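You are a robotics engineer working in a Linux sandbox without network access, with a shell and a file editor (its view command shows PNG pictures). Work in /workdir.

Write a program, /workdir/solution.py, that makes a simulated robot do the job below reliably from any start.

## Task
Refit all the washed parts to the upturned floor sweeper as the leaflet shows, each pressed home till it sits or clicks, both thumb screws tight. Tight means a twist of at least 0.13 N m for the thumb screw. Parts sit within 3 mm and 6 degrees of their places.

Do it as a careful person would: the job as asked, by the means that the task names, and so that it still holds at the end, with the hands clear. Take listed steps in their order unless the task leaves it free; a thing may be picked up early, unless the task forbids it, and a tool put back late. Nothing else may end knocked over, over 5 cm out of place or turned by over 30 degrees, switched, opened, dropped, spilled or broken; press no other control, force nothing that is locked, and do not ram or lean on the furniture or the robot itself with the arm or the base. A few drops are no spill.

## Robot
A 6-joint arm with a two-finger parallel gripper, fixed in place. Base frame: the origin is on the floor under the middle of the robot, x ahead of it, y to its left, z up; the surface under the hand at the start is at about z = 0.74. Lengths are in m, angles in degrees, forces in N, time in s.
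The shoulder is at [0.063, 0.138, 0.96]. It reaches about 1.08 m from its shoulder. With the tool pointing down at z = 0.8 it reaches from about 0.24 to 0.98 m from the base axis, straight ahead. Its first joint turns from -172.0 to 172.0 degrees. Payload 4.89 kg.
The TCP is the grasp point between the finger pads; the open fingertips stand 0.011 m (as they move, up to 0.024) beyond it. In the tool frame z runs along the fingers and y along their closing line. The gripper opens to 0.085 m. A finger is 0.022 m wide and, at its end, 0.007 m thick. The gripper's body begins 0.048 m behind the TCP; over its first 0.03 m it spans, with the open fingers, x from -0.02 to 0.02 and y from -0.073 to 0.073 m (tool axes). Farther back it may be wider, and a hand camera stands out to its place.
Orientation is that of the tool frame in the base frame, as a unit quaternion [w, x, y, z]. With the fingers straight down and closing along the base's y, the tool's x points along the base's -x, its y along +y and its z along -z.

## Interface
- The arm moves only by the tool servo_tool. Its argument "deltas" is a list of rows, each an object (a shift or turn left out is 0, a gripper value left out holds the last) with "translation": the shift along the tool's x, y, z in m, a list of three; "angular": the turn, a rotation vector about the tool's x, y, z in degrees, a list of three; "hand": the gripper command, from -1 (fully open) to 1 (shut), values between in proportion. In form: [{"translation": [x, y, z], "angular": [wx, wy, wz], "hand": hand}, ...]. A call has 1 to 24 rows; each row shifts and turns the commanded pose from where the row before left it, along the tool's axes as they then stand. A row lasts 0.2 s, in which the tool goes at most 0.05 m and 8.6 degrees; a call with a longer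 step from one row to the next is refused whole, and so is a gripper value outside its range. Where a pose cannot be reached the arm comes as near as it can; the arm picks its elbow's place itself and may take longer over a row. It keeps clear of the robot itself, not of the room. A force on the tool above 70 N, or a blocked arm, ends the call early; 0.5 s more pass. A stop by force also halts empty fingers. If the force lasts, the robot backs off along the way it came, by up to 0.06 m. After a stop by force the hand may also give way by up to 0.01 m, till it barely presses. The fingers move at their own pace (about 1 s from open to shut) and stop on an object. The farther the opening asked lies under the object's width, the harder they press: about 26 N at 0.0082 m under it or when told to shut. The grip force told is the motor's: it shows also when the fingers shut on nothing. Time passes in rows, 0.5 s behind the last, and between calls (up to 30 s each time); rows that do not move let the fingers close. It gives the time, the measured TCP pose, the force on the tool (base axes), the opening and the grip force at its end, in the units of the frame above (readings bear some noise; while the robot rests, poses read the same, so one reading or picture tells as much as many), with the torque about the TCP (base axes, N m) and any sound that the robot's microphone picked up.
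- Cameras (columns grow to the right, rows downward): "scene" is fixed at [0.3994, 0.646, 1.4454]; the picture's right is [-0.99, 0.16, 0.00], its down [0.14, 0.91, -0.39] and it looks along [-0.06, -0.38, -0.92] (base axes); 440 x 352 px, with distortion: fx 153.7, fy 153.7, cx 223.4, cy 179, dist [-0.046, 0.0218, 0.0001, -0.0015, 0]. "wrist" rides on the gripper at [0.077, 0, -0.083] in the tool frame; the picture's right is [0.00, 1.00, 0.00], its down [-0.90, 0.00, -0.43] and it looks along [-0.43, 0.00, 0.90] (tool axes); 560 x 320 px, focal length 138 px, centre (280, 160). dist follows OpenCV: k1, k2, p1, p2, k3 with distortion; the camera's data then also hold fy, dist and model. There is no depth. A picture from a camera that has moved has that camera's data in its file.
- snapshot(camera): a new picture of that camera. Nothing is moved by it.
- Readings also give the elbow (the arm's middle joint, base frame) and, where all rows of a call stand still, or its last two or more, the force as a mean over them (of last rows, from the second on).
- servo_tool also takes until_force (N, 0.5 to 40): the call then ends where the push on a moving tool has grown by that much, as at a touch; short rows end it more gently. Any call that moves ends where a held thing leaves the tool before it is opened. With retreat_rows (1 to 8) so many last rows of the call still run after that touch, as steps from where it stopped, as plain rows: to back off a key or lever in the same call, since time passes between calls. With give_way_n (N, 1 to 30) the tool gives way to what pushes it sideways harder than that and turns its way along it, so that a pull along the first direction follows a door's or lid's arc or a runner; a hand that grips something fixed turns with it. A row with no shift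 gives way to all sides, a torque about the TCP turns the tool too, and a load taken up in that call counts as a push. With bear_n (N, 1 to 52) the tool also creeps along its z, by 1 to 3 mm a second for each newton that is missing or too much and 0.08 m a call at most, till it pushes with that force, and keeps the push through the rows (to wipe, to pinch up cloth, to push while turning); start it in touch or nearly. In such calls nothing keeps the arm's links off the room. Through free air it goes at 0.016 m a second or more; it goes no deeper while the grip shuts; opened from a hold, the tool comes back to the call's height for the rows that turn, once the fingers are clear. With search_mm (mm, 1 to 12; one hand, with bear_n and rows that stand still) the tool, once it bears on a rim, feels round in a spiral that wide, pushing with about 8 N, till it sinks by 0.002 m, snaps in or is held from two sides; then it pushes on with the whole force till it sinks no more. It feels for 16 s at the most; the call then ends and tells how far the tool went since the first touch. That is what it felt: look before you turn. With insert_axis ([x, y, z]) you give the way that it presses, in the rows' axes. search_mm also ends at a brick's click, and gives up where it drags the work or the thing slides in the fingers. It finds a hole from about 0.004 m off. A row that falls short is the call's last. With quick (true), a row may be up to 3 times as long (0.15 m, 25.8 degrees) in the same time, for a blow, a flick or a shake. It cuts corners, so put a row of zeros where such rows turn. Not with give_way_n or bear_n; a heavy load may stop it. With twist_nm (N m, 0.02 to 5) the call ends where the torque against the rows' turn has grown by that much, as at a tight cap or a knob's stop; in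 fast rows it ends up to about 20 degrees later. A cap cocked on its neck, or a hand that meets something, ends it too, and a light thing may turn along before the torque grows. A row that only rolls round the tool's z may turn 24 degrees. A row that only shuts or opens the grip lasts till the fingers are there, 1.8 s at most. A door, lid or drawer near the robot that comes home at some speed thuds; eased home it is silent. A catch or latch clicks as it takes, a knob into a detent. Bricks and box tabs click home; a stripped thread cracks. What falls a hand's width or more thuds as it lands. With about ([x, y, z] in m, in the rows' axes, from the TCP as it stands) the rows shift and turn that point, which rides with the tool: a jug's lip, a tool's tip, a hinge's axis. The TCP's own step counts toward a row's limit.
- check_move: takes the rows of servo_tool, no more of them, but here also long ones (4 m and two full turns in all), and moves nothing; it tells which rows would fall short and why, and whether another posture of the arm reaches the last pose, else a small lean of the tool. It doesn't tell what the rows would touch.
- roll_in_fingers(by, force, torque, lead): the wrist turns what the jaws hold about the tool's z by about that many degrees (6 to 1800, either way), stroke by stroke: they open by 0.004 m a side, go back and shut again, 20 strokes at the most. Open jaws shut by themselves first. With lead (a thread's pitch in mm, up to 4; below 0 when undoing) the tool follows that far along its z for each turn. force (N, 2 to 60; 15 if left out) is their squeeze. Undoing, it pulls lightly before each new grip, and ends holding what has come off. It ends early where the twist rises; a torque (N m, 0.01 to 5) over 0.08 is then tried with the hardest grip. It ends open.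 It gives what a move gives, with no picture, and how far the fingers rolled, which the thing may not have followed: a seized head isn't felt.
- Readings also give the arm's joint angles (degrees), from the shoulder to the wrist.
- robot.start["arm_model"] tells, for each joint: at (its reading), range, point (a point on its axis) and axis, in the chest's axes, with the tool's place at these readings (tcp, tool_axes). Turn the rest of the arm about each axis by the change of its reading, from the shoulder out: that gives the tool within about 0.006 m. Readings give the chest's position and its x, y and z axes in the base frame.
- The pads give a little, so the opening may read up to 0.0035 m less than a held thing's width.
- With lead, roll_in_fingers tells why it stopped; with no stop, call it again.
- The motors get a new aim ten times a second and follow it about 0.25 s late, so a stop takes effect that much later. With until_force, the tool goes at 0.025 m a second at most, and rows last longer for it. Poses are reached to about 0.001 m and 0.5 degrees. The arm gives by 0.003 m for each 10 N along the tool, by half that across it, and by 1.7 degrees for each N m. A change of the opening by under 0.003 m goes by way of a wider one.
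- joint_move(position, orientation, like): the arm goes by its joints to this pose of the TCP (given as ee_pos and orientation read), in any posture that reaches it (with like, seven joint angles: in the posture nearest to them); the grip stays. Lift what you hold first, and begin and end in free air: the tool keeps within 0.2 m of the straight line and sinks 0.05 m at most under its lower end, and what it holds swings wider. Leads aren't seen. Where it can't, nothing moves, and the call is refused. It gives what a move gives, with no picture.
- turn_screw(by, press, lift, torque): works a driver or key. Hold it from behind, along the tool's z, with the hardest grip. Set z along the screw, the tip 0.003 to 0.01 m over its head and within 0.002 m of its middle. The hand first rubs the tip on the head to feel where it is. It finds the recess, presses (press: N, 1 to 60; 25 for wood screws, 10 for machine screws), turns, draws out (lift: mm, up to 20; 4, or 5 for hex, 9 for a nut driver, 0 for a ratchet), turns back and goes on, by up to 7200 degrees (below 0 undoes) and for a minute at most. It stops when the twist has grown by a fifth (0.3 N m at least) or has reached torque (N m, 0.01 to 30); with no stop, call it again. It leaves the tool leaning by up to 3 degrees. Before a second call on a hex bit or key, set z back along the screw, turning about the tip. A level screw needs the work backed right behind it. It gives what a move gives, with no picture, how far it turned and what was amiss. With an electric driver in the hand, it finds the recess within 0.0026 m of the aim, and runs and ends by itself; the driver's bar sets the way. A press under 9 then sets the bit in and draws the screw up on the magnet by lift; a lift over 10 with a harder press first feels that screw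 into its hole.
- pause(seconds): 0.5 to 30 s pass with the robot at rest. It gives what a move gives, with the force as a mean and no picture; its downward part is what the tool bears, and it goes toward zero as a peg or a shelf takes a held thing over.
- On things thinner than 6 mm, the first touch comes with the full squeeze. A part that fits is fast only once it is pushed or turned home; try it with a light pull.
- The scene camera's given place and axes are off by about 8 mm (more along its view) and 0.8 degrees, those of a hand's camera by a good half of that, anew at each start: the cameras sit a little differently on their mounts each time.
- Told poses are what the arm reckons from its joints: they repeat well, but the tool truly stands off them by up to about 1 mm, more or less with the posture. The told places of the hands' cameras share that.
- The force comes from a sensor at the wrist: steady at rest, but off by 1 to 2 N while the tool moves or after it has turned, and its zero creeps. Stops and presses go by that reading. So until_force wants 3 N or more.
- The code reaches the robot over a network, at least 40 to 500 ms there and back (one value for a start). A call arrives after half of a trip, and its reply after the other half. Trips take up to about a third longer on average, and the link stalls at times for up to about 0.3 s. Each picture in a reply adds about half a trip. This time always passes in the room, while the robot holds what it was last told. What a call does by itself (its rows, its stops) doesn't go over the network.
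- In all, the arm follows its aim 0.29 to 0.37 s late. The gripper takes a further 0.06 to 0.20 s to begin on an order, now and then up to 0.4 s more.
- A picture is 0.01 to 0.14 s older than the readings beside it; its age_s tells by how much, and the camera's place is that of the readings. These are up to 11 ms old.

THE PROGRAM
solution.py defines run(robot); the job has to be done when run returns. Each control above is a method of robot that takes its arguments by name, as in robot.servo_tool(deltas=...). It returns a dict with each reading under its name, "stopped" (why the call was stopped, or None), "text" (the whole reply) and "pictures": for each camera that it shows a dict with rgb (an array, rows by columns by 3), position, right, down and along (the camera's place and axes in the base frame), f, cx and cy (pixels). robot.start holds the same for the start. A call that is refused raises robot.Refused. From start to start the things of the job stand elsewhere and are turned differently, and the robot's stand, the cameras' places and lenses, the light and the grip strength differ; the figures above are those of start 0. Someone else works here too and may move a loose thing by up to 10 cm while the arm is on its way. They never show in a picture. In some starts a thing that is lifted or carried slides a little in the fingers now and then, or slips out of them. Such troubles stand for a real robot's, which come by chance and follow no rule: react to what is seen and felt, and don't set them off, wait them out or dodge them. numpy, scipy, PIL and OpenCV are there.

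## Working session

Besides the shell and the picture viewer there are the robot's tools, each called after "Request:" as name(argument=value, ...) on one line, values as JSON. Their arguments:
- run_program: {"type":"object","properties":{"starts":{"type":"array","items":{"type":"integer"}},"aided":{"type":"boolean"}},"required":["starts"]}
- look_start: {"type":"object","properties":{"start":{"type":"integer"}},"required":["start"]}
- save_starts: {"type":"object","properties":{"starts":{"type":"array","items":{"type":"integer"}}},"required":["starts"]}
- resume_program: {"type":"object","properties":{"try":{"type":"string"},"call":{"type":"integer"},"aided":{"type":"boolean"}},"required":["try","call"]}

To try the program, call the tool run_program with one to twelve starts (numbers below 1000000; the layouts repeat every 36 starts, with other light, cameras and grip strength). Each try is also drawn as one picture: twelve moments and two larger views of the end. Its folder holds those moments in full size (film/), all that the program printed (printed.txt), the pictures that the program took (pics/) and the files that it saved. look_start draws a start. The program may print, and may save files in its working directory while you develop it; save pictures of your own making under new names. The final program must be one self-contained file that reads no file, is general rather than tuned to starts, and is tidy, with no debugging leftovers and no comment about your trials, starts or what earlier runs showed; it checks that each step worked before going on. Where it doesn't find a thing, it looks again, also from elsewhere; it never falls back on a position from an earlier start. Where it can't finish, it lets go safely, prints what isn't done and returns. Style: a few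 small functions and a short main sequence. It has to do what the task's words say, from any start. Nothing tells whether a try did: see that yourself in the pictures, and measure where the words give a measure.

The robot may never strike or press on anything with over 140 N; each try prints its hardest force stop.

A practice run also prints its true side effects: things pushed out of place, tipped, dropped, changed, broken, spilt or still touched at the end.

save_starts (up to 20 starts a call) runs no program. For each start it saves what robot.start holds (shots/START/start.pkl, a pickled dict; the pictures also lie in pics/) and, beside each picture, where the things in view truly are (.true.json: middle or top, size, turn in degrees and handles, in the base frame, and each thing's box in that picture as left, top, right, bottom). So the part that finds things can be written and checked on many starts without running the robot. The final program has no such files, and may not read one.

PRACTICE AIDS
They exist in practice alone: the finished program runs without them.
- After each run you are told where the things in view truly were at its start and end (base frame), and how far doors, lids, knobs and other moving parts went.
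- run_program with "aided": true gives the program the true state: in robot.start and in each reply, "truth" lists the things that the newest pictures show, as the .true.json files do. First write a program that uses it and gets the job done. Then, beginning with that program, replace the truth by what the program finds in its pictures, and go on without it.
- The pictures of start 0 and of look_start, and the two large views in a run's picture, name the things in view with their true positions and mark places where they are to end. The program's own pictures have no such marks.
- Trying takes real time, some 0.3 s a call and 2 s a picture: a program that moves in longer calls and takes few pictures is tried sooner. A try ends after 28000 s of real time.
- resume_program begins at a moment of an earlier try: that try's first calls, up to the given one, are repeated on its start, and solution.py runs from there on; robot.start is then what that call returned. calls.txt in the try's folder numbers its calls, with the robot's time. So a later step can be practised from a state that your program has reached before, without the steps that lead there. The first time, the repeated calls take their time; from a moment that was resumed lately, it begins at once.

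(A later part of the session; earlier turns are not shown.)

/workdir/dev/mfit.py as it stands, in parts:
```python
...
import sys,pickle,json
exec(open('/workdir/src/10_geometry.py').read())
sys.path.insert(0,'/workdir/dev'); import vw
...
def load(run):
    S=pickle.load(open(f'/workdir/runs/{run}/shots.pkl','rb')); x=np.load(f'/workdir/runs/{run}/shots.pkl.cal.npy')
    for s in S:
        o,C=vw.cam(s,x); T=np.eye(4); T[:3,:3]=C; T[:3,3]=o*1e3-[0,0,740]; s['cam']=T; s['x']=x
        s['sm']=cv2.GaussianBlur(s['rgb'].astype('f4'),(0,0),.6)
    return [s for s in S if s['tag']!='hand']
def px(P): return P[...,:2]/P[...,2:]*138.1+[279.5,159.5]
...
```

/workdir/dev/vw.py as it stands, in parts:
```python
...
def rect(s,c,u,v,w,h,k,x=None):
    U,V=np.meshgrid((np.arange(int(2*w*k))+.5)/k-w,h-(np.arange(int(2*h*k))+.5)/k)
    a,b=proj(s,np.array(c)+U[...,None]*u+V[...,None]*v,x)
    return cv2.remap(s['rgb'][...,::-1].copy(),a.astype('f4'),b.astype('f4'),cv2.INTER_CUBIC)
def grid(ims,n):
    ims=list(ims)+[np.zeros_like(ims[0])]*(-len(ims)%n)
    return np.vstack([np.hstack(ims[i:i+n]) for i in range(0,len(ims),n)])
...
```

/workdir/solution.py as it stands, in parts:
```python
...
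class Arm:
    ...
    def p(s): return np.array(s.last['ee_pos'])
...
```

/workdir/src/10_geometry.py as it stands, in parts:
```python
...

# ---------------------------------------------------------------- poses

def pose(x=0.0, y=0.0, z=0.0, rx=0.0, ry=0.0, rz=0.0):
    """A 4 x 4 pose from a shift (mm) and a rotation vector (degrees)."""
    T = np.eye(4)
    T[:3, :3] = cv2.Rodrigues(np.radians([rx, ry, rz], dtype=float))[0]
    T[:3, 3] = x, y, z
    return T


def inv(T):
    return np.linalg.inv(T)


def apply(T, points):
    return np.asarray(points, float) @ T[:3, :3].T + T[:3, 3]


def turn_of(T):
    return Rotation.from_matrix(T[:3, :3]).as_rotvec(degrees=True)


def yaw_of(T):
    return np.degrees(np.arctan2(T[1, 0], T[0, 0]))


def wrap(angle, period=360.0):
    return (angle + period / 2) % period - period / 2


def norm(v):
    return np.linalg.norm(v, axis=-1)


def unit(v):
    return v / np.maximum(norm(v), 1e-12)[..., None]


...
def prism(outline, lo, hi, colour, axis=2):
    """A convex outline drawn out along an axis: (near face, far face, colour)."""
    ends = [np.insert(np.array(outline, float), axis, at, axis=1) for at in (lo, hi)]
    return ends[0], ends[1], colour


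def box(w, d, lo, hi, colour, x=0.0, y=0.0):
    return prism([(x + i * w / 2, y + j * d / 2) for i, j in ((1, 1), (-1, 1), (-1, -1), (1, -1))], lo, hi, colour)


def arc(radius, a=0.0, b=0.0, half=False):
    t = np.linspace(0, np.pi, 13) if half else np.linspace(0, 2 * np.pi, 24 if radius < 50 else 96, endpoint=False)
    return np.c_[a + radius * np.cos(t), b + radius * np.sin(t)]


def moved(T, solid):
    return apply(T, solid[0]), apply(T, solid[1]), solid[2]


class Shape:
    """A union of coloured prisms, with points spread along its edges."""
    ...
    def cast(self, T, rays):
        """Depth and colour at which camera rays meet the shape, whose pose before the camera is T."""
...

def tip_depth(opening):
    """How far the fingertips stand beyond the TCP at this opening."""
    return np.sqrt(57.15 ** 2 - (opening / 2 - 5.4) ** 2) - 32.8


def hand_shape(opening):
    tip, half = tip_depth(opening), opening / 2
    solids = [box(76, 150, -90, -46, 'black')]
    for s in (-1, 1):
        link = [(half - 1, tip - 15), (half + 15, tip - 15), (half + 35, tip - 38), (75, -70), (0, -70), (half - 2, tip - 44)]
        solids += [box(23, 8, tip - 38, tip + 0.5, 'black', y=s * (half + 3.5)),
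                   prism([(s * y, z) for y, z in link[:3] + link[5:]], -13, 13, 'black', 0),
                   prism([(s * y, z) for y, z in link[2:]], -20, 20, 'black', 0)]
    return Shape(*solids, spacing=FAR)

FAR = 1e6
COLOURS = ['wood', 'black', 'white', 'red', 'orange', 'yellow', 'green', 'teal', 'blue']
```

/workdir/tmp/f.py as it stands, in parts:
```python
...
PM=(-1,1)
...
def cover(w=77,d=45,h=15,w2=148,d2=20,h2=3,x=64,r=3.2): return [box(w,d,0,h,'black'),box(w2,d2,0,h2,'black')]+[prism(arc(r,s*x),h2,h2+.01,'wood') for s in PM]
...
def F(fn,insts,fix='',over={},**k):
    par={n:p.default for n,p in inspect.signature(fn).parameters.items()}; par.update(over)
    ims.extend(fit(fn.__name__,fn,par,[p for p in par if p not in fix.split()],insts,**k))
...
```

View /workdir/tmp/o.png

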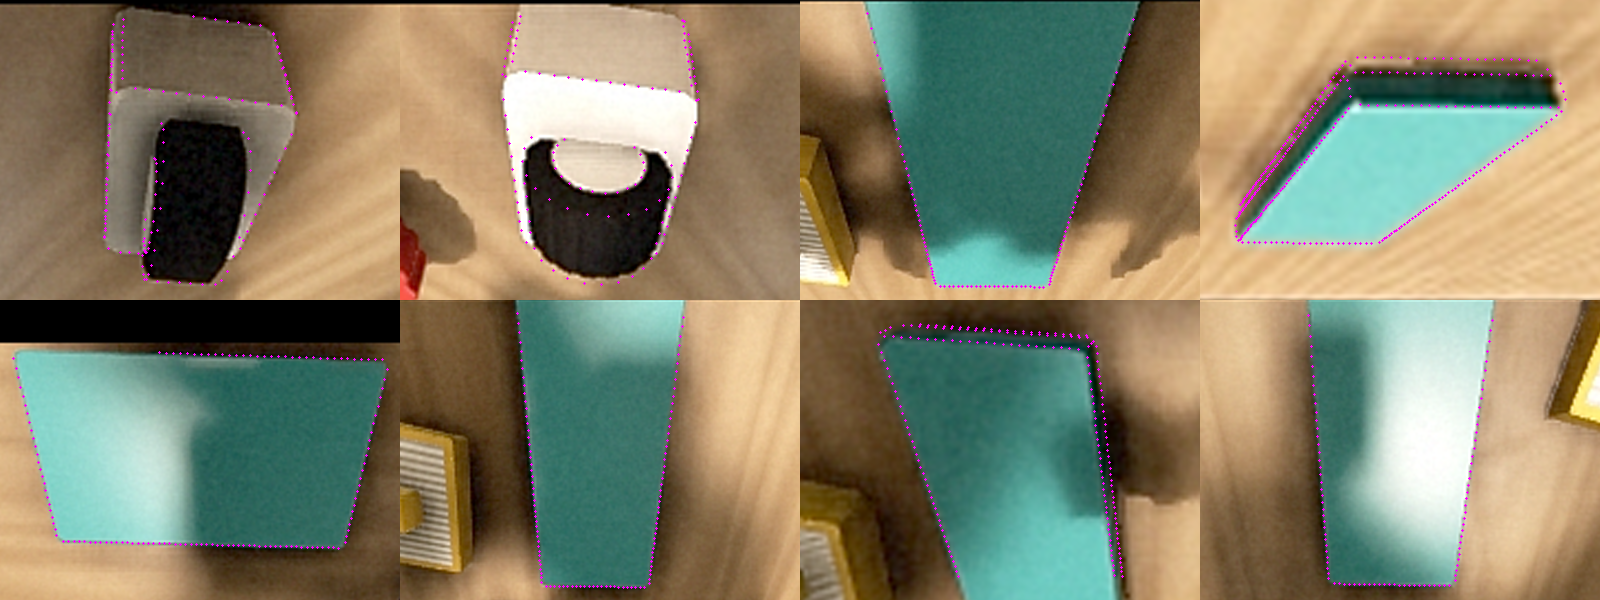

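```bash
cd /workdir
cat > tmp/a.py <<'E'
exec(open('/workdir/dev/mfit.py').read())
A=load('005_start1'); x=A[0]['x']
L=pickle.load(open('runs/004_start1/shots.pkl','rb'))
c=np.array([0.62,0.635,0.883]); u=np.array([0.835,-0.55,0]); n=np.array([-0.55*.866,-0.835*.866,0.5]); v=np.cross(n,u)
def stack(c,u,v,k):
    out=[]
    for s in L[1:]:
        g=s['rgb'].astype('f4'); g[182:]=np.nan; g[0]=g[:,0]=g[:,-1]=np.nan
        r=vw.rect({**s,'rgb':g},c,u,v,.23,.17,k,x).mean(2); r[r==0]=np.nan; out.append(r)
    return np.array(out)
from scipy.optimize import minimize
def fr(p):
    R=Rotation.from_rotvec(u*p[1]+np.array([0,0,p[2]]),degrees=True).as_matrix(); return c+n*p[0]/1e3,R@u,R@v
o=minimize(lambda p:np.nanmean(np.nanstd(stack(*fr(p),400)[:,12:-12,12:-12],0)),[0,0,0],method='Nelder-Mead',options=dict(initial_simplex=[[0,0,0],[-5,0,0],[0,2,0],[0,0,2]],maxfev=70))
print(o.x,fr(o.x))
im=np.nan_to_num(np.nanmean(stack(*fr(o.x),2000),0)).clip(0,255).astype('u1')
im=cv2.cvtColor(im,cv2.COLOR_GRAY2BGR)
P=np.array([440,750,30]);best=[]
for s in A:
    Q=apply(inv(s['cam']),P);q=px(Q)
    if Q[2]>0 and 60<q[0]<500 and 20<q[1]<180 and s['cam'][1,3]>720: best.append(s)
side=np.vstack([s['rgb'][...,::-1] for s in (best[0],best[-1])]+[np.zeros((40,560,3),'u1')])
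cv2.imwrite('tmp/o.png',np.hstack([im,side]))
__name__='x';exec(open('tmp/f.py').read())
def tray(w=210,d=90,y=-19,h=14,hx=52,hy=-48,ww=142,wd=46): return [box(w,d,0,h,'white',0,y),box(ww,wd,h,h+.01,'black')]+[box(6,6,h,h+.01,'black',s*hx,hy) for s in PM]
F(tray,[(A,(160,556.5,0,-45.2))],show=4,rngs=(6,6,4,3,2,2))
cv2.imwrite('tmp/o2.png',vw.grid(ims,4))
E
python3 tmp/a.py 2>/dev/null
```

```text
[ 0.07 -0.05 -0.14] (array([0.62, 0.63, 0.88]), array([ 0.83, -0.55,  0.  ]), array([0.28, 0.42, 0.87]))
tray 23 views res 0.22 {'w': 199.8, 'd': 87.3, 'y': -19.4, 'h': 23.0, 'hx': 49.9, 'hy': -47.8, 'ww': 136.2, 'wd': 48.4} [159.45 555.3   -2.96 -45.31]
```

View /workdir/tmp/o.png

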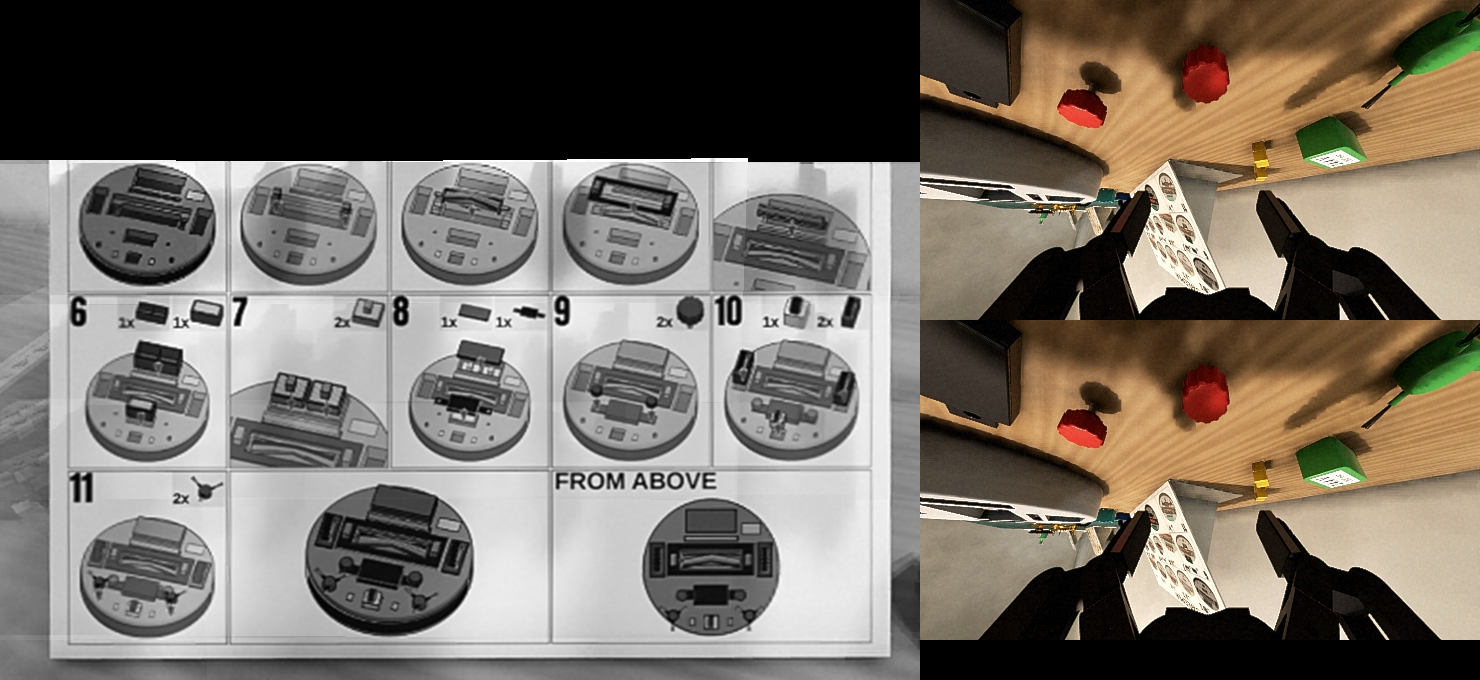

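View /workdir/tmp/o2.png

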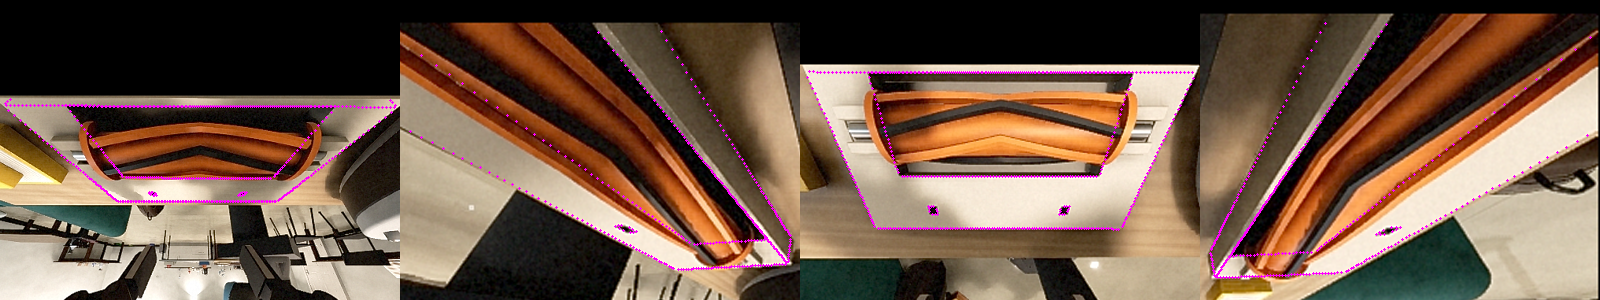

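```bash
cd /workdir
python3 - <<'E'
s=open('src/10_geometry.py').read()
i=s.index('\nFAR = 1e6'); s=s[:i]
i=s.index('# ------'); s=s[i:]
s=s.replace('''

def tip_depth''','''
    def distance(self, T, points):
        """A lower bound for each point's distance from the shape at pose T; below 0 inside."""
        over = apply(inv(T), points) @ self.planes[:, :3].T - self.planes[:, 3]
        return np.maximum.reduceat(over, self.first, axis=1).min(1)


def tip_depth''')
open('src/10_geometry.py','w').write(s)
E
cat > src/00_head.py <<'E'
"""Refit the washed parts to the upturned floor sweeper, in the leaflet's order.

Lengths are in mm, angles in degrees, forces in N; poses are 4 x 4 matrices in the base frame.
"""
from functools import lru_cache
from itertools import product

import cv2
import numpy as np
from scipy.optimize import least_squares
from scipy.spatial.transform import Rotation

FAR = 1e6
SIDES = (-1, 1)
COLOURS = ['wood', 'black', 'white', 'red', 'orange', 'yellow', 'green', 'teal', 'blue']
TABLE_Z = 740.0
PLATE = 62.0  # height of the sweeper's upturned plate over the table
E
cat > src/20_models.py <<'E'
# ---------------------------------------------------------------- the things of the job

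POCKETS = [(111, 51, 0, 101), (119, 13, 0, 62), (178.3, 60, 0, 15), (32, 76, 118, 15), (32, 76, -118, 15),
           (69, 38, 0, -63), (31, 31, 0, -122), (6, 6, 64, -63), (6, 6, -64, -63)]
SWEEPER = Shape(prism(arc(148.6), -PLATE, 0, 'white'),
                *[box(w, d, 0, 0.01, 'black', x, y) for w, d, x, y in POCKETS], spacing=3.0)
TRAY = Shape(box(200, 88, 0, 20, 'white', y=-19.5), box(136, 48, 20, 20.01, 'black'),
             *[box(6, 6, 20, 20.01, 'black', s * 50, -48) for s in SIDES])
LEAFLET = Shape(prism([(-3, 0), (150, 264), (150, 0)], -210, 210, 'white', 0))
LEAFLET_PICTURES = [(u, v, 31) for u in (-161, -80, 0, 81, 161) for v in (128, 216)] + [
    (-161, 43, 31), (-40, 49, 40), (120, 45, 34)]

SHAPES = {
    'bearing': Shape(box(16, 28, 0, 14, 'yellow'), *[
        prism([(s * 14, 14), (s * 14, 28), (s * 7.5, 28), (s * 4.5, 24), (s * 4.5, 14)], -8, 8, 'yellow', 0)
        for s in SIDES], spacing=1.5),
    'roller': Shape(prism(arc(15.3), -62, 62, 'orange', 0), prism(arc(4), -86, 86, 'white', 0),
                    *[prism(arc(17), s * 62, s * 66, 'orange', 0) for s in SIDES]),
    'guard': Shape(*[solid for s in SIDES for solid in (
        box(192, 14.5, 8, 12, 'black', y=s * 28.75), box(27, 43, 8, 12, 'black', x=s * 82.5),
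        box(177, 8, 0, 8, 'black', y=s * 25.5), box(19.5, 43, 0, 8, 'black', x=s * 78.75),
        box(12, 24, 12, 26, 'orange', x=s * 82))], spacing=3.0),
    'wiper': Shape(box(118, 12, 0, 9, 'white'), box(114, 4, 9, 26, 'white')),
    'cup': Shape(box(104, 44, 0, 3, 'teal'), box(3, 44, 3, 30, 'teal'), *[solid for s in SIDES for solid in (
        box(110, 3, 0, 44, 'teal', y=s * 23.5), box(3, 44, 0, 44, 'teal', x=s * 53.5))], spacing=3.0),
    'battery': Shape(block(68, 37, 0, 37, 2.5, 'green'), box(56, 26, 37, 37.01, 'white')),
    'filter': Shape(box(48.6, 42, 0, 19, 'yellow'), box(42.6, 36, 19, 19.01, 'white'), box(12, 18, 19.01, 35, 'yellow')),
    'lid': Shape(box(110, 50, 5, 13, 'teal'), box(103, 43, 0, 5, 'teal')),
    'cover': Shape(box(76, 45, 0, 15, 'black'), *[solid for s in SIDES for solid in (
        box(36, 22, 0, 4, 'black', x=s * 56), prism(arc(4, s * 64), 4, 4.01, 'wood'))]),
    'screw': Shape(prism(arc(12.2), 20, 32, 'red'), prism(arc(2.5)[::3], 0, 20, 'wood')),
    'caster': Shape(block(30, 30, 0, 25, 1.6, 'white'), prism(arc(12.2, 0, 30), -7, 7, 'black', 0),
                    prism(arc(7.4, 0, 30), -7.2, 7.2, 'white', 0), spacing=1.5),
    'wheel': Shape(box(31, 75, 0, 30, 'blue'), prism(arc(28, 0, 30, True), -9, 9, 'black', 0),
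                   prism(arc(18.4, 0, 30, True), -9.2, 9.2, 'white', 0)),
    'brush': Shape(prism(arc(11), 0, 16, 'green'), *[
        moved(pose(rz=a) @ pose(z=7.3, ry=-22), solid) for a in (30, 150, 270) for solid in (
            box(12, 4, -2, 2, 'green', x=15), prism([(21, -1.8), (37, -3.5), (37, 3.5), (21, 1.8)], -0.6, 0.6, 'black'))]),
}
E
python3 - <<'E'
s=open('src/10_geometry.py').read()
s=s.replace('''def arc(''','''def block(w, d, lo, hi, cut, colour):
    """A box with its upright edges cut off."""
    half = [(w / 2, cut - d / 2), (w / 2, d / 2 - cut), (w / 2 - cut, d / 2), (cut - w / 2, d / 2)]
    return prism(half + [(-x, -y) for x, y in half], lo, hi, colour)


def arc(''')
open('src/10_geometry.py','w').write(s)
E
cat > src/30_vision.py <<'E'
# ---------------------------------------------------------------- seeing

class View:
    """A picture with its camera; `mount` corrects the camera's told pose."""

    def __init__(self, picture, mount, tool=None, opening=85.0):
        self.rgb, self.mount, self.tool = picture['rgb'], mount, tool
        self.hand = hand_shape(round(opening))
        self.told = np.eye(4)
        axes = np.array([picture['right'], picture['down'], picture['along']]).T
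        self.told[:3, :3] = Rotation.from_matrix(axes).as_matrix()
        self.told[:3, 3] = 1000 * np.array(picture['position'])
        self.f, self.centre = picture['f'], np.array([picture['cx'], picture['cy']]) - 0.5
        self.dist = picture.get('dist', (0, 0))
        self.smooth = cv2.GaussianBlur(self.rgb.astype(np.float32), (0, 0), 0.7)

    @property
    def camera(self):
        return self.told @ self.mount

    def pixels(self, points):
        """Where points, given before the camera, lie in the picture."""
        q = points[..., :2] / np.maximum(points[..., 2:], 1.0)
        if self.dist[0]:
            r2 = (q ** 2).sum(-1, keepdims=True)
            q = q * (1 + self.dist[0] * r2 + self.dist[1] * r2 ** 2)
        return q * self.f + self.centre

    def project(self, points):
        return self.pixels(apply(inv(self.camera), points))

    def rays(self, pixels):
        return np.c_[(pixels - self.centre) / self.f, np.ones(len(pixels))]

    def on_plane(self, pixels, z):
        eye, rays = self.camera[:3, 3], self.rays(pixels) @ self.camera[:3, :3].T
        return eye + rays * (z - eye[2]) / np.minimum(rays[:, 2:], -1e-3)

    def inside(self, pixels, margin=3):
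        return ((pixels > margin) & (pixels < np.array(self.rgb.shape[1::-1]) - 1 - margin)).all(-1)

    def covered(self, things=()):
        """The mask of pixels that the hand or these (shape, pose) pairs cover."""
        mask = np.zeros(self.rgb.shape[:2], np.uint8)
        for shape, T in list(things) + ([] if self.tool is None else [(self.hand, self.tool)]):
            for corners in shape.solids:
                q = self.project(apply(T, corners)).clip(-3e4, 3e4).round().astype(np.int32)
                cv2.fillConvexPoly(mask, cv2.convexHull(q), 1)
        return mask > 0


def sample(image, pixels, outside=0.0, method=cv2.INTER_LINEAR):
    grid = pixels.reshape(-1, pixels.shape[-2], 2).astype(np.float32)
    values = cv2.remap(image, grid, None, method, borderValue=(outside,) * 4)
    return values.reshape(pixels.shape[:-1] + image.shape[2:])


def grid(*axes):
    return np.stack(np.meshgrid(*axes), -1).reshape(-1, len(axes)).astype(float)


def sweeper_pattern():
    points = grid(np.arange(-140, 141, 14), np.arange(-134, 141, 14), [0])
    points = points[norm(points) < 143]
    return points, np.any([(abs(points[:, 0] - x) < w / 2) & (abs(points[:, 1] - y) < d / 2) for w, d, x, y in POCKETS], 0)


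def leaflet_pattern():
    points = grid(np.linspace(-201, 201, 31), np.arange(8, 260, 14), [0])
    dark = np.any([norm(points - (u, v, 0)) < r for u, v, r in LEAFLET_PICTURES], 0)
    return apply(pose(z=5, rx=60), points), dark


def match_pattern(pattern, views, centre, span, yaws, step):
    """The pose on the level of `centre` at which a light and dark pattern best matches the views, and how well."""
    points, dark = pattern
    shades = [np.where(v.covered(), -1, np.sqrt(cv2.blur(v.smooth.min(2), (2, 2)))).astype(np.float32) for v in views]
    best = (-1.0, None)
    for _ in range(2):
        places = centre + grid(*[np.arange(-span, span + 1, step)] * 2, [0])
        for yaw in yaws:
            world, scores = (places[:, None] + apply(pose(rz=yaw), points)).astype(np.float32), 0
            for view, shade in zip(views, shades):
                seen = sample(shade, view.project(world), -1, cv2.INTER_NEAREST)
                valid = seen >= 0
                count = valid.sum(1, keepdims=True) + 1e-6
                a = (seen - (seen * valid).sum(1, keepdims=True) / count) * valid
                b = ((dark * valid).sum(1, keepdims=True) / count - dark) * valid
                scores += (a * b).sum(1) / np.sqrt(((a * a).sum(1) + count[:, 0]) * len(dark) * dark.var()) / len(views)
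            if scores.max() > best[0]:
                best = (scores.max(), pose(*places[scores.argmax()], rz=yaw))
        centre, span, step, yaws = best[1][:3, 3], 1.5 * step, step / 4, yaw_of(best[1]) + np.arange(-9, 10, 1.5)
    return best


def visible_edges(shape, T, view, others=()):
    """Indices of the edge points that part two colours in this view, their pixels, normals and both colours."""
    local = inv(view.camera) @ T
    points, to_eye = apply(local, shape.points), inv(local)[:3, 3] - shape.points
    front_a, front_b = (shape.face_a * to_eye).sum(1) > 0, (shape.face_b * to_eye).sum(1) > 0
    pixels = view.pixels(points)
    index = np.flatnonzero((front_a | front_b) & (points[:, 2] > 20) & view.inside(pixels))
    points, pixels = points[index], pixels[index]
    along = unit(view.pixels(points + 0.1 * shape.tangents[index] @ local[:3, :3].T) - pixels)
    normals = along[:, ::-1] * (1, -1)
    colours = np.stack([shape.cast(local, view.rays(pixels + s * 0.2 * normals))[1] for s in SIDES], 1)
    keep = np.flatnonzero(colours[:, 0] != colours[:, 1])
    keep = keep[shape.cast(local, view.rays(pixels[keep]))[0] > points[keep, 2] - 0.1]
    for (other, place), s in product([(view.hand, view.tool), *others], SIDES):
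        depth = other.cast(inv(view.camera) @ place, view.rays(pixels[keep] + s * 2.5 * normals[keep]))[0]
        keep = keep[depth > points[keep, 2] + 15]
    return index[keep], pixels[keep], normals[keep], colours[keep]


def measure_edges(view, pixels, normals, colours, reach):
    """How far along its normal each expected edge truly lies, and whether it was seen at all."""
    steps = np.arange(-reach - 2, reach + 2.01, 0.5)
    line = pixels[:, None] + normals[:, None] * steps[:, None]
    across = normals[:, None, ::-1] * (1, -1)
    profile = sum(sample(view.smooth, line + k * across, method=cv2.INTER_CUBIC) for k in (-0.8, 0, 0.8)) / 3
    slope = norm(profile[:, 5:-3] - profile[:, 3:-5])
    grey = profile.mean(2)
    sign = np.where((colours[:, 0] == 1) | (colours[:, 1] == 2), 1, -1)[:, None]
    score = slope * (sign * (grey[:, 8:] - grey[:, :-8]) > 0)
    score[:, 1:-1] *= (slope[:, 1:-1] >= slope[:, 2:]) & (slope[:, 1:-1] > slope[:, :-2])
    rows, at = np.arange(len(pixels)), score[:, 1:-1].argmax(1) + 1
    before, peak, after = slope[rows, at - 1], slope[rows, at], slope[rows, at + 1]
    shift = steps[4:-4][at] + 0.25 * (before - after) / np.minimum(before - 2 * peak + after, -1e-6)
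    return shift, score[rows, at] > 4


def fit_sweeper(T, views, mount, reaches):
    """Fit the sweeper's pose and the camera's mount (in place) to the pockets' rims; gives the pose and the share that agrees."""
    for reach in reaches:
        seen = []
        for view in views:
            index, pixels, normals, colours = visible_edges(SWEEPER, T, view)
            shift, found = measure_edges(view, pixels, normals, colours, reach)
            found &= colours.min(1) >= 0
            seen.append((view, SWEEPER.points[index[found]], normals[found], (pixels + normals * shift[:, None])[found]))

        def misses(x):
            return np.concatenate([0.1 * x] + [
                ((v.pixels(apply(inv(v.camera @ pose(*x[:6])) @ T @ pose(*x[6:]), p)) - q) * n).sum(1) for v, p, n, q in seen])

        result = least_squares(misses, np.zeros(12), loss='cauchy', f_scale=0.2 * reach, max_nfev=15)
        mount[:] = mount @ pose(*result.x[:6])
        T = T @ pose(*result.x[6:])
    return T, np.mean(abs(result.fun) < 0.6)
E
sed -i 's/^def hand_shape/@lru_cache(maxsize=None)\ndef hand_shape/' src/10_geometry.py
cat > src/40_arm.py <<'E'
# ---------------------------------------------------------------- the arm

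DOWN = pose(ry=180)
AXIS = np.array([60.0, 0.0, 960.0])  # where the first two joints' axes meet
UPPER_ARM, FOREARM, WRIST_SIDE, WRIST_OUT, WRIST_TO_TCP = 425.0, 392.0, 134.0, 100.0, 242.0


def shifted(T, x=0.0, y=0.0, z=0.0):
    return pose(x, y, z) @ T


def bearing_of(point):
    return np.degrees(np.arctan2(point[1] - AXIS[1], point[0] - AXIS[0]))


def split(T):
    """A tool pose as its place, its lean (a level rotation vector) and its spin relative to the arm."""
    axis = np.cross((0, 0, -1), T[:3, 2])
    lean = unit(axis) * np.degrees(np.arctan2(norm(axis), -T[2, 2]))
    yaw = yaw_of(pose(0, 0, 0, *-lean) @ T @ DOWN)
    return np.r_[T[:3, 3], lean[:2], wrap(yaw - bearing_of(T[:3, 3]) + 13)]


def join(x, y, z, lean_x, lean_y, spin):
    return pose(x, y, z, lean_x, lean_y) @ pose(rz=spin + bearing_of((x, y)) - 13) @ DOWN


def between(A, B, step=45.0, turn=7.0):
    """Poses from after A up to B, along which the last joint doesn't wind up."""
    a, b = split(A), split(B)
    swing = abs(b[5] - a[5] + bearing_of(b) - bearing_of(a)) + norm(b[3:5] - a[3:5])
    count = int(max(norm(b[:3] - a[:3]) / step, swing / turn)) + 1
    yaws = np.linspace(a[5] + bearing_of(a), b[5] + bearing_of(b), count + 1)
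    return [join(*p[:5], yaw - bearing_of(p)) for p, yaw in zip(np.linspace(a, b, count + 1), yaws)][1:]


def wrist_points(T):
    """Points along the wrist and forearm with the tool at T, or None if T is out of easy reach."""
    wrist = T[:3, 3] - WRIST_TO_TCP * T[:3, 2] - AXIS
    if norm(wrist[:2]) < 250:
        return None
    first = np.arctan2(wrist[1], wrist[0]) - np.arcsin(WRIST_SIDE / norm(wrist[:2]))
    side = np.array([-np.sin(first), np.cos(first), 0])
    out = unit(np.cross(T[:3, 2], side))
    end = wrist - WRIST_OUT * out - WRIST_SIDE * side
    span = norm(end)
    if not 150 < span < UPPER_ARM + FOREARM - 8 or out @ T[:3, 0] > 0.96 or abs(split(T)[5]) > 172:
        return None
    along = (UPPER_ARM ** 2 - FOREARM ** 2 + span ** 2) / (2 * span)
    elbow = (end * along + np.cross(end, side) * np.sqrt(UPPER_ARM ** 2 - along ** 2)) / span
    return AXIS + np.array([wrist + 60 * T[:3, 2], wrist + 10 * out, wrist - WRIST_OUT * out, end + 65 * side,
                            end - 10 * side, 0.75 * end + 0.25 * elbow])


class Arm:
    """The robot's controls in terms of poses, with its latest readings."""

    def __init__(self, robot):
        self.robot, self.mount = robot, np.eye(4)
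        self.read(robot.start)

    def read(self, reply):
        w, x, y, z = reply['orientation']
        self.T = pose(*1000 * np.array(reply['ee_pos']), *Rotation.from_quat([x, y, z, w]).as_rotvec(degrees=True))
        self.opening, self.force, self.reply = 1000 * reply['grip_width'], np.array(reply['force']), reply
        return reply

    def follow(self, poses, opening=None, **options):
        """Run through the poses; gives why the arm stopped early, or None."""
        rows = []
        for A, B in zip([self.T] + poses, poses):
            step = inv(A) @ B
            rows.append({'translation': (step[:3, 3] / 1000).tolist(), 'angular': turn_of(step).tolist()})
        if opening is not None:
            rows[0]['hand'] = float(np.clip(1 - opening / 42.5, -1, 1))
        for first in range(0, len(rows), 24):
            if self.read(self.robot.servo_tool(deltas=rows[first:first + 24], **options))['stopped']:
                break
        return self.reply['stopped']

    def look(self):
        return View(self.robot.snapshot(camera='wrist')['pictures']['wrist'], self.mount, self.T, self.opening)
E
cat > dev/survey.py <<'E'
import pickle,time
np.set_printoptions(precision=2,suppress=True,linewidth=170)
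def vec(T): return np.r_[T[:3,3],turn_of(T)]
def run(robot):
    arm=Arm(robot); out={'views':[]}
    t=time.time()
    start=robot.start['pictures']
    found=[match_pattern(sweeper_pattern(),[v],np.array([480,250,TABLE_Z+PLATE]),400,range(0,360,15),14) for v in (View(start['scene'],np.eye(4)),View(start['wrist'],arm.mount,arm.T))]
    for s,T in found: print(round(s,2),vec(T),time.time()-t)
    body=max(found,key=lambda f:f[0])[1]
    def go(T):
        arm.follow(between(arm.T,T)+[T])
    def look(T,tag):
        go(T); v=arm.look(); v.tag=tag; out['views'].append(v); return v
    x,y,z=body[:3,3]; b=bearing_of((x,y))
    def polar(r,a,h,lean=0,spin=13):
        d=pose(rz=a)[:3,:2].T
        return join(*(AXIS+d[0]*r)[:2],TABLE_Z+h,*(-lean*d[1][:2]),spin)
    r0=norm(body[:2,3]-AXIS[:2])
    views=[look(polar(r0,b,260),'high')]
    s,body=match_pattern(sweeper_pattern(),views,body[:3,3],70,range(0,360,15),10); print('body',s,vec(body))
    x,y,z=body[:3,3]
    lv=[look(polar(r0-30,b,210,35),'leaf')]
    for spin,h,r,lean in ((-110,150,25,0),(13,110,30,18),(130,150,25,0),(70,115,-10,-15)):
        views.append(look(join(x,y,TABLE_Z+h,0,0,spin)@pose(x=-r,ry=-lean),'cal'))
    body,share=fit_sweeper(body,views,arm.mount,(10,8,5,3,2,2)); print('cal',share,vec(body),vec(arm.mount))
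    t=time.time()
    c=AXIS+pose(rz=b)[:3,0]*(r0+250); c[2]=TABLE_Z
    s,leaf=match_pattern(leaflet_pattern(),lv,c,220,b-90+np.arange(-45,46,9),14); print('leaf',s,vec(leaf),vec(inv(body)@leaf),time.time()-t)
    def ok(T):
        w=wrist_points(T)
        return w is not None and LEAFLET.distance(leaf,np.vstack([w,apply(T,[(0,0,-20),(0,0,-80),(70,0,-90)])])).min()>90
    for side in SIDES:
        for r,a in ((480,35),(740,40),(800,25),(560,10)):
            T=polar(r,b+side*a,210,0)
            while not all(ok(P) for P in between(arm.T,T)[1:]+[T]) and r>400: r-=20; T=polar(r,b+side*a,210,0)
            look(T,'survey')
    for T in (join(x,y,900,0,0,20),join(x+50,y,880,0,0,-70)):
        go(T); print(vec(inv(T)@arm.T))
        for i in range(3): arm.follow([T]); print('  ',vec(inv(T)@arm.T),arm.force)
    out['views']=[dict(rgb=v.rgb,told=v.told,tool=v.tool,tag=v.tag,f=v.f) for v in out['views']]
    out.update(body=body,leaf=leaf,mount=arm.mount)
    pickle.dump(out,open('survey.pkl','wb'))
E
cat > build.sh <<'E'
#!/bin/bash
# usage: build.sh [extra dev files]
cd /workdir; python3 - "$@" <<'P'
import glob,sys
open('solution.py','w').write('\n\n\n'.join(open(f).read().strip('\n') for f in sorted(glob.glob('src/*.py'))+sys.argv[1:])+'\n')
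P
python3 -c "import ast;ast.parse(open('/workdir/solution.py').read())"
E
chmod +x build.sh; bash build.sh dev/survey.py; time python3 -c "import solution"
```

```text
real	0m1.109s
user	0m0.997s
sys	0m0.118s
```

Request:
run_program(starts=[8], aided=true)

```text
start 8: the program ran to its end; ended at 64 s after 36 calls; force stops 0; side effects: none; picture: runs/007_start8/film.png
truly, at the start (base frame, m): floor sweeper body middle [0.486, 0.522, 0.776], turned -44.0 degrees; roller bearing middle [0.203, 0.902, 0.754], turned 174.0 degrees; roller bearing middle [0.418, 0.788, 0.754], turned -99.0 degrees; brush roller middle [0.112, 0.909, 0.757], turned 45.0 degrees; battery pack middle [0.343, 0.763, 0.758], turned 174.0 degrees; battery cover middle [0.27, 0.715, 0.747], turned -37.0 degrees; pleated filter middle [0.728, 0.118, 0.757], turned -176.0 degrees; pleated filter middle [0.171, 0.797, 0.757], turned -73.0 degrees; wheel unit middle [0.875, 0.308, 0.769], turned 156.0 degrees; corner brush middle [0.323, 0.888, 0.751], turned -21.0 degrees; thumb screw middle [0.142, 0.722, 0.76], turned 17.0 degrees; wheel unit middle [0.718, 0.443, 0.769], turned -58.0 degrees; corner brush middle [0.805, 0.38, 0.751], turned 26.0 degrees; thumb screw middle [0.27, 0.651, 0.752], turned 51.0 degrees; roller guard middle [0.597, 0.201, 0.753], turned -42.0 degrees; wiper strip middle [0.602, 0.305, 0.753], turned -53.0 degrees
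truly, at the end (base frame, m): floor sweeper body middle [0.486, 0.522, 0.776], turned -44.0 degrees; roller bearing middle [0.418, 0.788, 0.754], turned -99.0 degrees; battery pack middle [0.343, 0.763, 0.758], turned 174.0 degrees; battery cover middle [0.27, 0.715, 0.747], turned -37.0 degrees; pleated filter middle [0.728, 0.118, 0.757], turned -176.0 degrees; pleated filter middle [0.171, 0.797, 0.757], turned -73.0 degrees; wheel unit middle [0.875, 0.308, 0.769], turned 156.0 degrees; wheel unit middle [0.718, 0.443, 0.769], turned -58.0 degrees; corner brush middle [0.805, 0.38, 0.751], turned 26.0 degrees; roller guard middle [0.597, 0.201, 0.753], turned -42.0 degrees; wiper strip middle [0.602, 0.305, 0.753], turned -53.0 degrees; front caster middle [0.409, 0.97, 0.761], turned -48.0 degrees; dust cup middle [0.652, 0.357, 0.762], turned -36.0 degrees; dust cup lid middle [0.77, 0.272, 0.746], turned -41.0 degrees; leaflet middle [0.689, 0.727, 0.873], turned -47.0 degrees; roller holder middle [0.141, 0.673, 0.753], turned -50.0 degrees
0.78 [507.  518.5 802.    0.    0.  -43.5] 5.807201147079468
0.73 [486. 522. 802.   0.   0. -45.] 5.807835340499878
body 0.7309070556855892 [487.  523.5 802.    0.    0.  -45. ]
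cal 0.9536483253588517 [487.14 523.5  802.34  -0.17   0.11 -44.35] [-0.08  1.49  1.29 -0.38  0.05 -0.57]
leaf 0.502375191829393 [625.24 669.85 740.     0.     0.   -45.26] [ -3.5  201.4  -61.67   0.19  -0.03  -0.92] 0.8069858551025391
[-0.69  0.79  0.7  -0.17  0.3  -0.  ]
   [ 0.12 -0.19  0.1  -0.04 -0.16 -0.  ] [3.1 2.2 1.7]
   [ 0.12 -0.19  0.3  -0.04 -0.16 -0.  ] [3.1 2.1 2.1]
   [ 0.03 -0.14  0.3  -0.07  0.36 -0.  ] [3.5 1.8 2.1]
[ 0.64  0.04 -0.3   0.07 -0.14 -0.06]
   [ 0.42  0.07 -0.4   0.07 -0.14 -0.17] [-3.4 -1.5 -1.3]
   [-0.59 -0.32 -0.4  -0.    0.36  0.41] [-2.7 -0.9 -2.1]
   [ 0.05 -0.28  0.5  -0.43 -0.22 -0.17] [-2.3 -1.3 -1.1]
```

```bash
cd /workdir && cat > dev/t1.py <<'E'
np.set_printoptions(precision=2,suppress=True,linewidth=170)
def vec(T): return np.r_[T[:3,3],turn_of(T)]
def run(robot):
    arm=Arm(robot); f=open('log.txt','w')
    T=join(450,450,880,0,0,20); arm.follow(between(arm.T,T)+[T]); T0=arm.T
    def st(rows,tag,**k):
        arm.read(robot.servo_tool(deltas=rows,**k)); print(tag,vec(inv(T0)@arm.T),arm.force,arm.reply['clock'],file=f)
    for i in range(2): st([{}],'zero')
    for i in range(6): st([{'translation':[.0001,0,0]}],'x+.1')
    for i in range(4): st([{'translation':[-.0003,0,0]}],'x-.3')
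    for i in range(4): st([{'translation':[0,0,.002]}],'z+2')
    for i in range(4): st([{'angular':[0,0,.2]}],'rz+.2')
    for i in range(3): st([{'translation':[0,0,.005]}]*2,'z+10 uf',until_force=5)
    for i in range(3): st([{'translation':[0,0,-.01]}],'z-10')
    for i in range(2): st([{}]*4,'zero')
E
bash build.sh dev/t1.py
```

```text
(no output)
```

Request:
run_program(starts=[8], aided=true)

```text
start 8: the program ran to its end; ended at 31 s after 29 calls; force stops 0; side effects: none; picture: runs/008_start8/film.png
truly, at the start (base frame, m): floor sweeper body middle [0.486, 0.522, 0.776], turned -44.0 degrees; roller bearing middle [0.203, 0.902, 0.754], turned 174.0 degrees; roller bearing middle [0.418, 0.788, 0.754], turned -99.0 degrees; brush roller middle [0.112, 0.909, 0.757], turned 45.0 degrees; battery pack middle [0.343, 0.763, 0.758], turned 174.0 degrees; battery cover middle [0.27, 0.715, 0.747], turned -37.0 degrees; pleated filter middle [0.728, 0.118, 0.757], turned -176.0 degrees; pleated filter middle [0.171, 0.797, 0.757], turned -73.0 degrees; wheel unit middle [0.875, 0.308, 0.769], turned 156.0 degrees; corner brush middle [0.323, 0.888, 0.751], turned -21.0 degrees; thumb screw middle [0.142, 0.722, 0.76], turned 17.0 degrees; wheel unit middle [0.718, 0.443, 0.769], turned -58.0 degrees; corner brush middle [0.805, 0.38, 0.751], turned 26.0 degrees; thumb screw middle [0.27, 0.651, 0.752], turned 51.0 degrees; roller guard middle [0.597, 0.201, 0.753], turned -42.0 degrees; wiper strip middle [0.602, 0.305, 0.753], turned -53.0 degrees
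truly, at the end (base frame, m): floor sweeper body middle [0.486, 0.522, 0.776], turned -44.0 degrees; roller bearing middle [0.203, 0.902, 0.754], turned 174.0 degrees; roller bearing middle [0.418, 0.788, 0.754], turned -99.0 degrees; brush roller middle [0.112, 0.909, 0.757], turned 45.0 degrees; battery pack middle [0.343, 0.763, 0.758], turned 174.0 degrees; battery cover middle [0.27, 0.715, 0.747], turned -37.0 degrees; pleated filter middle [0.728, 0.118, 0.757], turned -176.0 degrees; pleated filter middle [0.171, 0.797, 0.757], turned -73.0 degrees; wheel unit middle [0.875, 0.308, 0.769], turned 156.0 degrees; thumb screw middle [0.142, 0.722, 0.76], turned 17.0 degrees; wheel unit middle [0.718, 0.443, 0.769], turned -58.0 degrees; corner brush middle [0.805, 0.38, 0.751], turned 26.0 degrees; thumb screw middle [0.27, 0.651, 0.752], turned 51.0 degrees; roller guard middle [0.597, 0.201, 0.753], turned -42.0 degrees; wiper strip middle [0.602, 0.305, 0.753], turned -53.0 degrees; front caster middle [0.409, 0.97, 0.761], turned -48.0 degrees
```

```bash
cd /workdir && cat runs/008*/log.txt
```

```text
zero [ 0.08 -0.06 -0.1   0.16 -0.05  0.1 ] [3.6 1.7 2.5] 3.5
zero [ 0.08 -0.06 -0.1   0.16 -0.05  0.1 ] [3.7 2.  1.8] 4.4
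x+.1 [ 0.08 -0.06 -0.1   0.16 -0.05  0.1 ] [3.5 2.  1.9] 5.3
x+.1 [ 0.08 -0.06 -0.1   0.16 -0.05  0.1 ] [3.6 2.4 2.1] 6.3
x+.1 [ 0.08 -0.06 -0.1   0.16 -0.05  0.1 ] [4.4 2.3 2.6] 7.2
x+.1 [ 0.08 -0.06 -0.1   0.16 -0.05  0.1 ] [4.  2.5 1.8] 8.2
x+.1 [ 0.08 -0.06 -0.1   0.16 -0.05  0.1 ] [4.  2.2 2.8] 9.1
x+.1 [ 0.08 -0.06 -0.1   0.16 -0.05  0.1 ] [4.1 1.8 2.3] 10.0
x-.3 [ 0.08 -0.06 -0.1   0.16 -0.05  0.1 ] [3.5 1.7 2.3] 11.0
x-.3 [ 0.08 -0.06 -0.1   0.16 -0.05  0.1 ] [3.6 1.9 2.1] 11.9
x-.3 [ 0.08 -0.06 -0.1   0.16 -0.05  0.1 ] [3.3 1.9 2.4] 12.8
x-.3 [-0.89 -0.24  0.    0.16 -0.05  0.1 ] [3.3 1.9 1.6] 13.8
z+2 [-0.83 -0.16  1.9  -0.    0.   -0.26] [4.2 2.  1.5] 14.7
z+2 [-0.85 -0.39  3.7   0.15 -0.05 -0.41] [4.1 1.9 1.5] 15.7
z+2 [-1.09 -0.23  5.8  -0.    0.   -0.41] [3.3 1.9 2.8] 16.6
z+2 [-0.92 -0.35  8.    0.05  0.16 -0.41] [3.1 2.  2.7] 17.5
rz+.2 [-0.92 -0.35  8.    0.   -0.    0.1 ] [3.6 2.  2.2] 18.5
rz+.2 [-0.92 -0.35  8.    0.05  0.15  0.1 ] [3.3 2.1 1.7] 19.4
rz+.2 [-0.92 -0.35  8.    0.05  0.15  0.1 ] [3.6 2.3 2.1] 20.4
rz+.2 [-0.94 -0.21  8.    0.05  0.15  0.61] [3.3 1.7 1.8] 21.3
z+10 uf [-0.83 -0.29 17.5   0.1   0.05  0.61] [0.8 0.6 1.1] 22.4
z+10 uf [-0.87  0.1  27.9   0.05  0.15  0.61] [-0.6 -0.4  0.3] 23.6
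z+10 uf [-0.69  0.1  37.6   0.05  0.15  0.61] [ 0.1 -0.3 -1.1] 24.7
z-10 [-0.84 -0.04 28.3   0.   -0.    0.61] [ 0.6 -0.6 -1.3] 25.6
z-10 [-0.66 -0.04 17.7   0.1   0.05  0.61] [ 0.7  0.4 -2.9] 26.6
z-10 [-0.44  0.18  8.2   0.   -0.    0.61] [ 1.4  0.2 -1.1] 27.5
zero [-0.52  0.23  8.    0.05  0.15  0.61] [ 0.9  0.  -0.9] 29.1
zero [-0.58  0.15  8.    0.05  0.15  0.61] [ 0.8  0.6 -1.2] 30.6
```

```bash
cd /workdir
python3 - <<'E'
s=open('dev/survey.py').read()
i=s.index("    for T in (join(x,y,900"); j=s.index("    out['views']=[dict")
s=s[:i]+s[j:]
s=s.replace("    for s,T in found: print(round(s,2),vec(T),time.time()-t)\n","    print([round(float(s),2) for s,T in found],end='')\n").replace("; print('body',s,vec(body))","; print(round(s,2),end=' ')").replace("print('cal',share,vec(body),vec(arm.mount))","print(round(share,2),vec(body),end=' ')").replace("print('leaf',s,vec(leaf),vec(inv(body)@leaf),time.time()-t)","print(round(s,2),vec(leaf)[[0,1,5]])")
s=s.replace("go(T); v=arm.look();","go(T); r=robot.snapshot(camera='wrist'); v=View(r['pictures']['wrist'],arm.mount,arm.T); v.truth=r['truth'];").replace("tag=v.tag,","tag=v.tag,truth=v.truth,")
open('dev/survey.py','w').write(s)
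E
bash build.sh dev/survey.py
```

```text
(no output)
```

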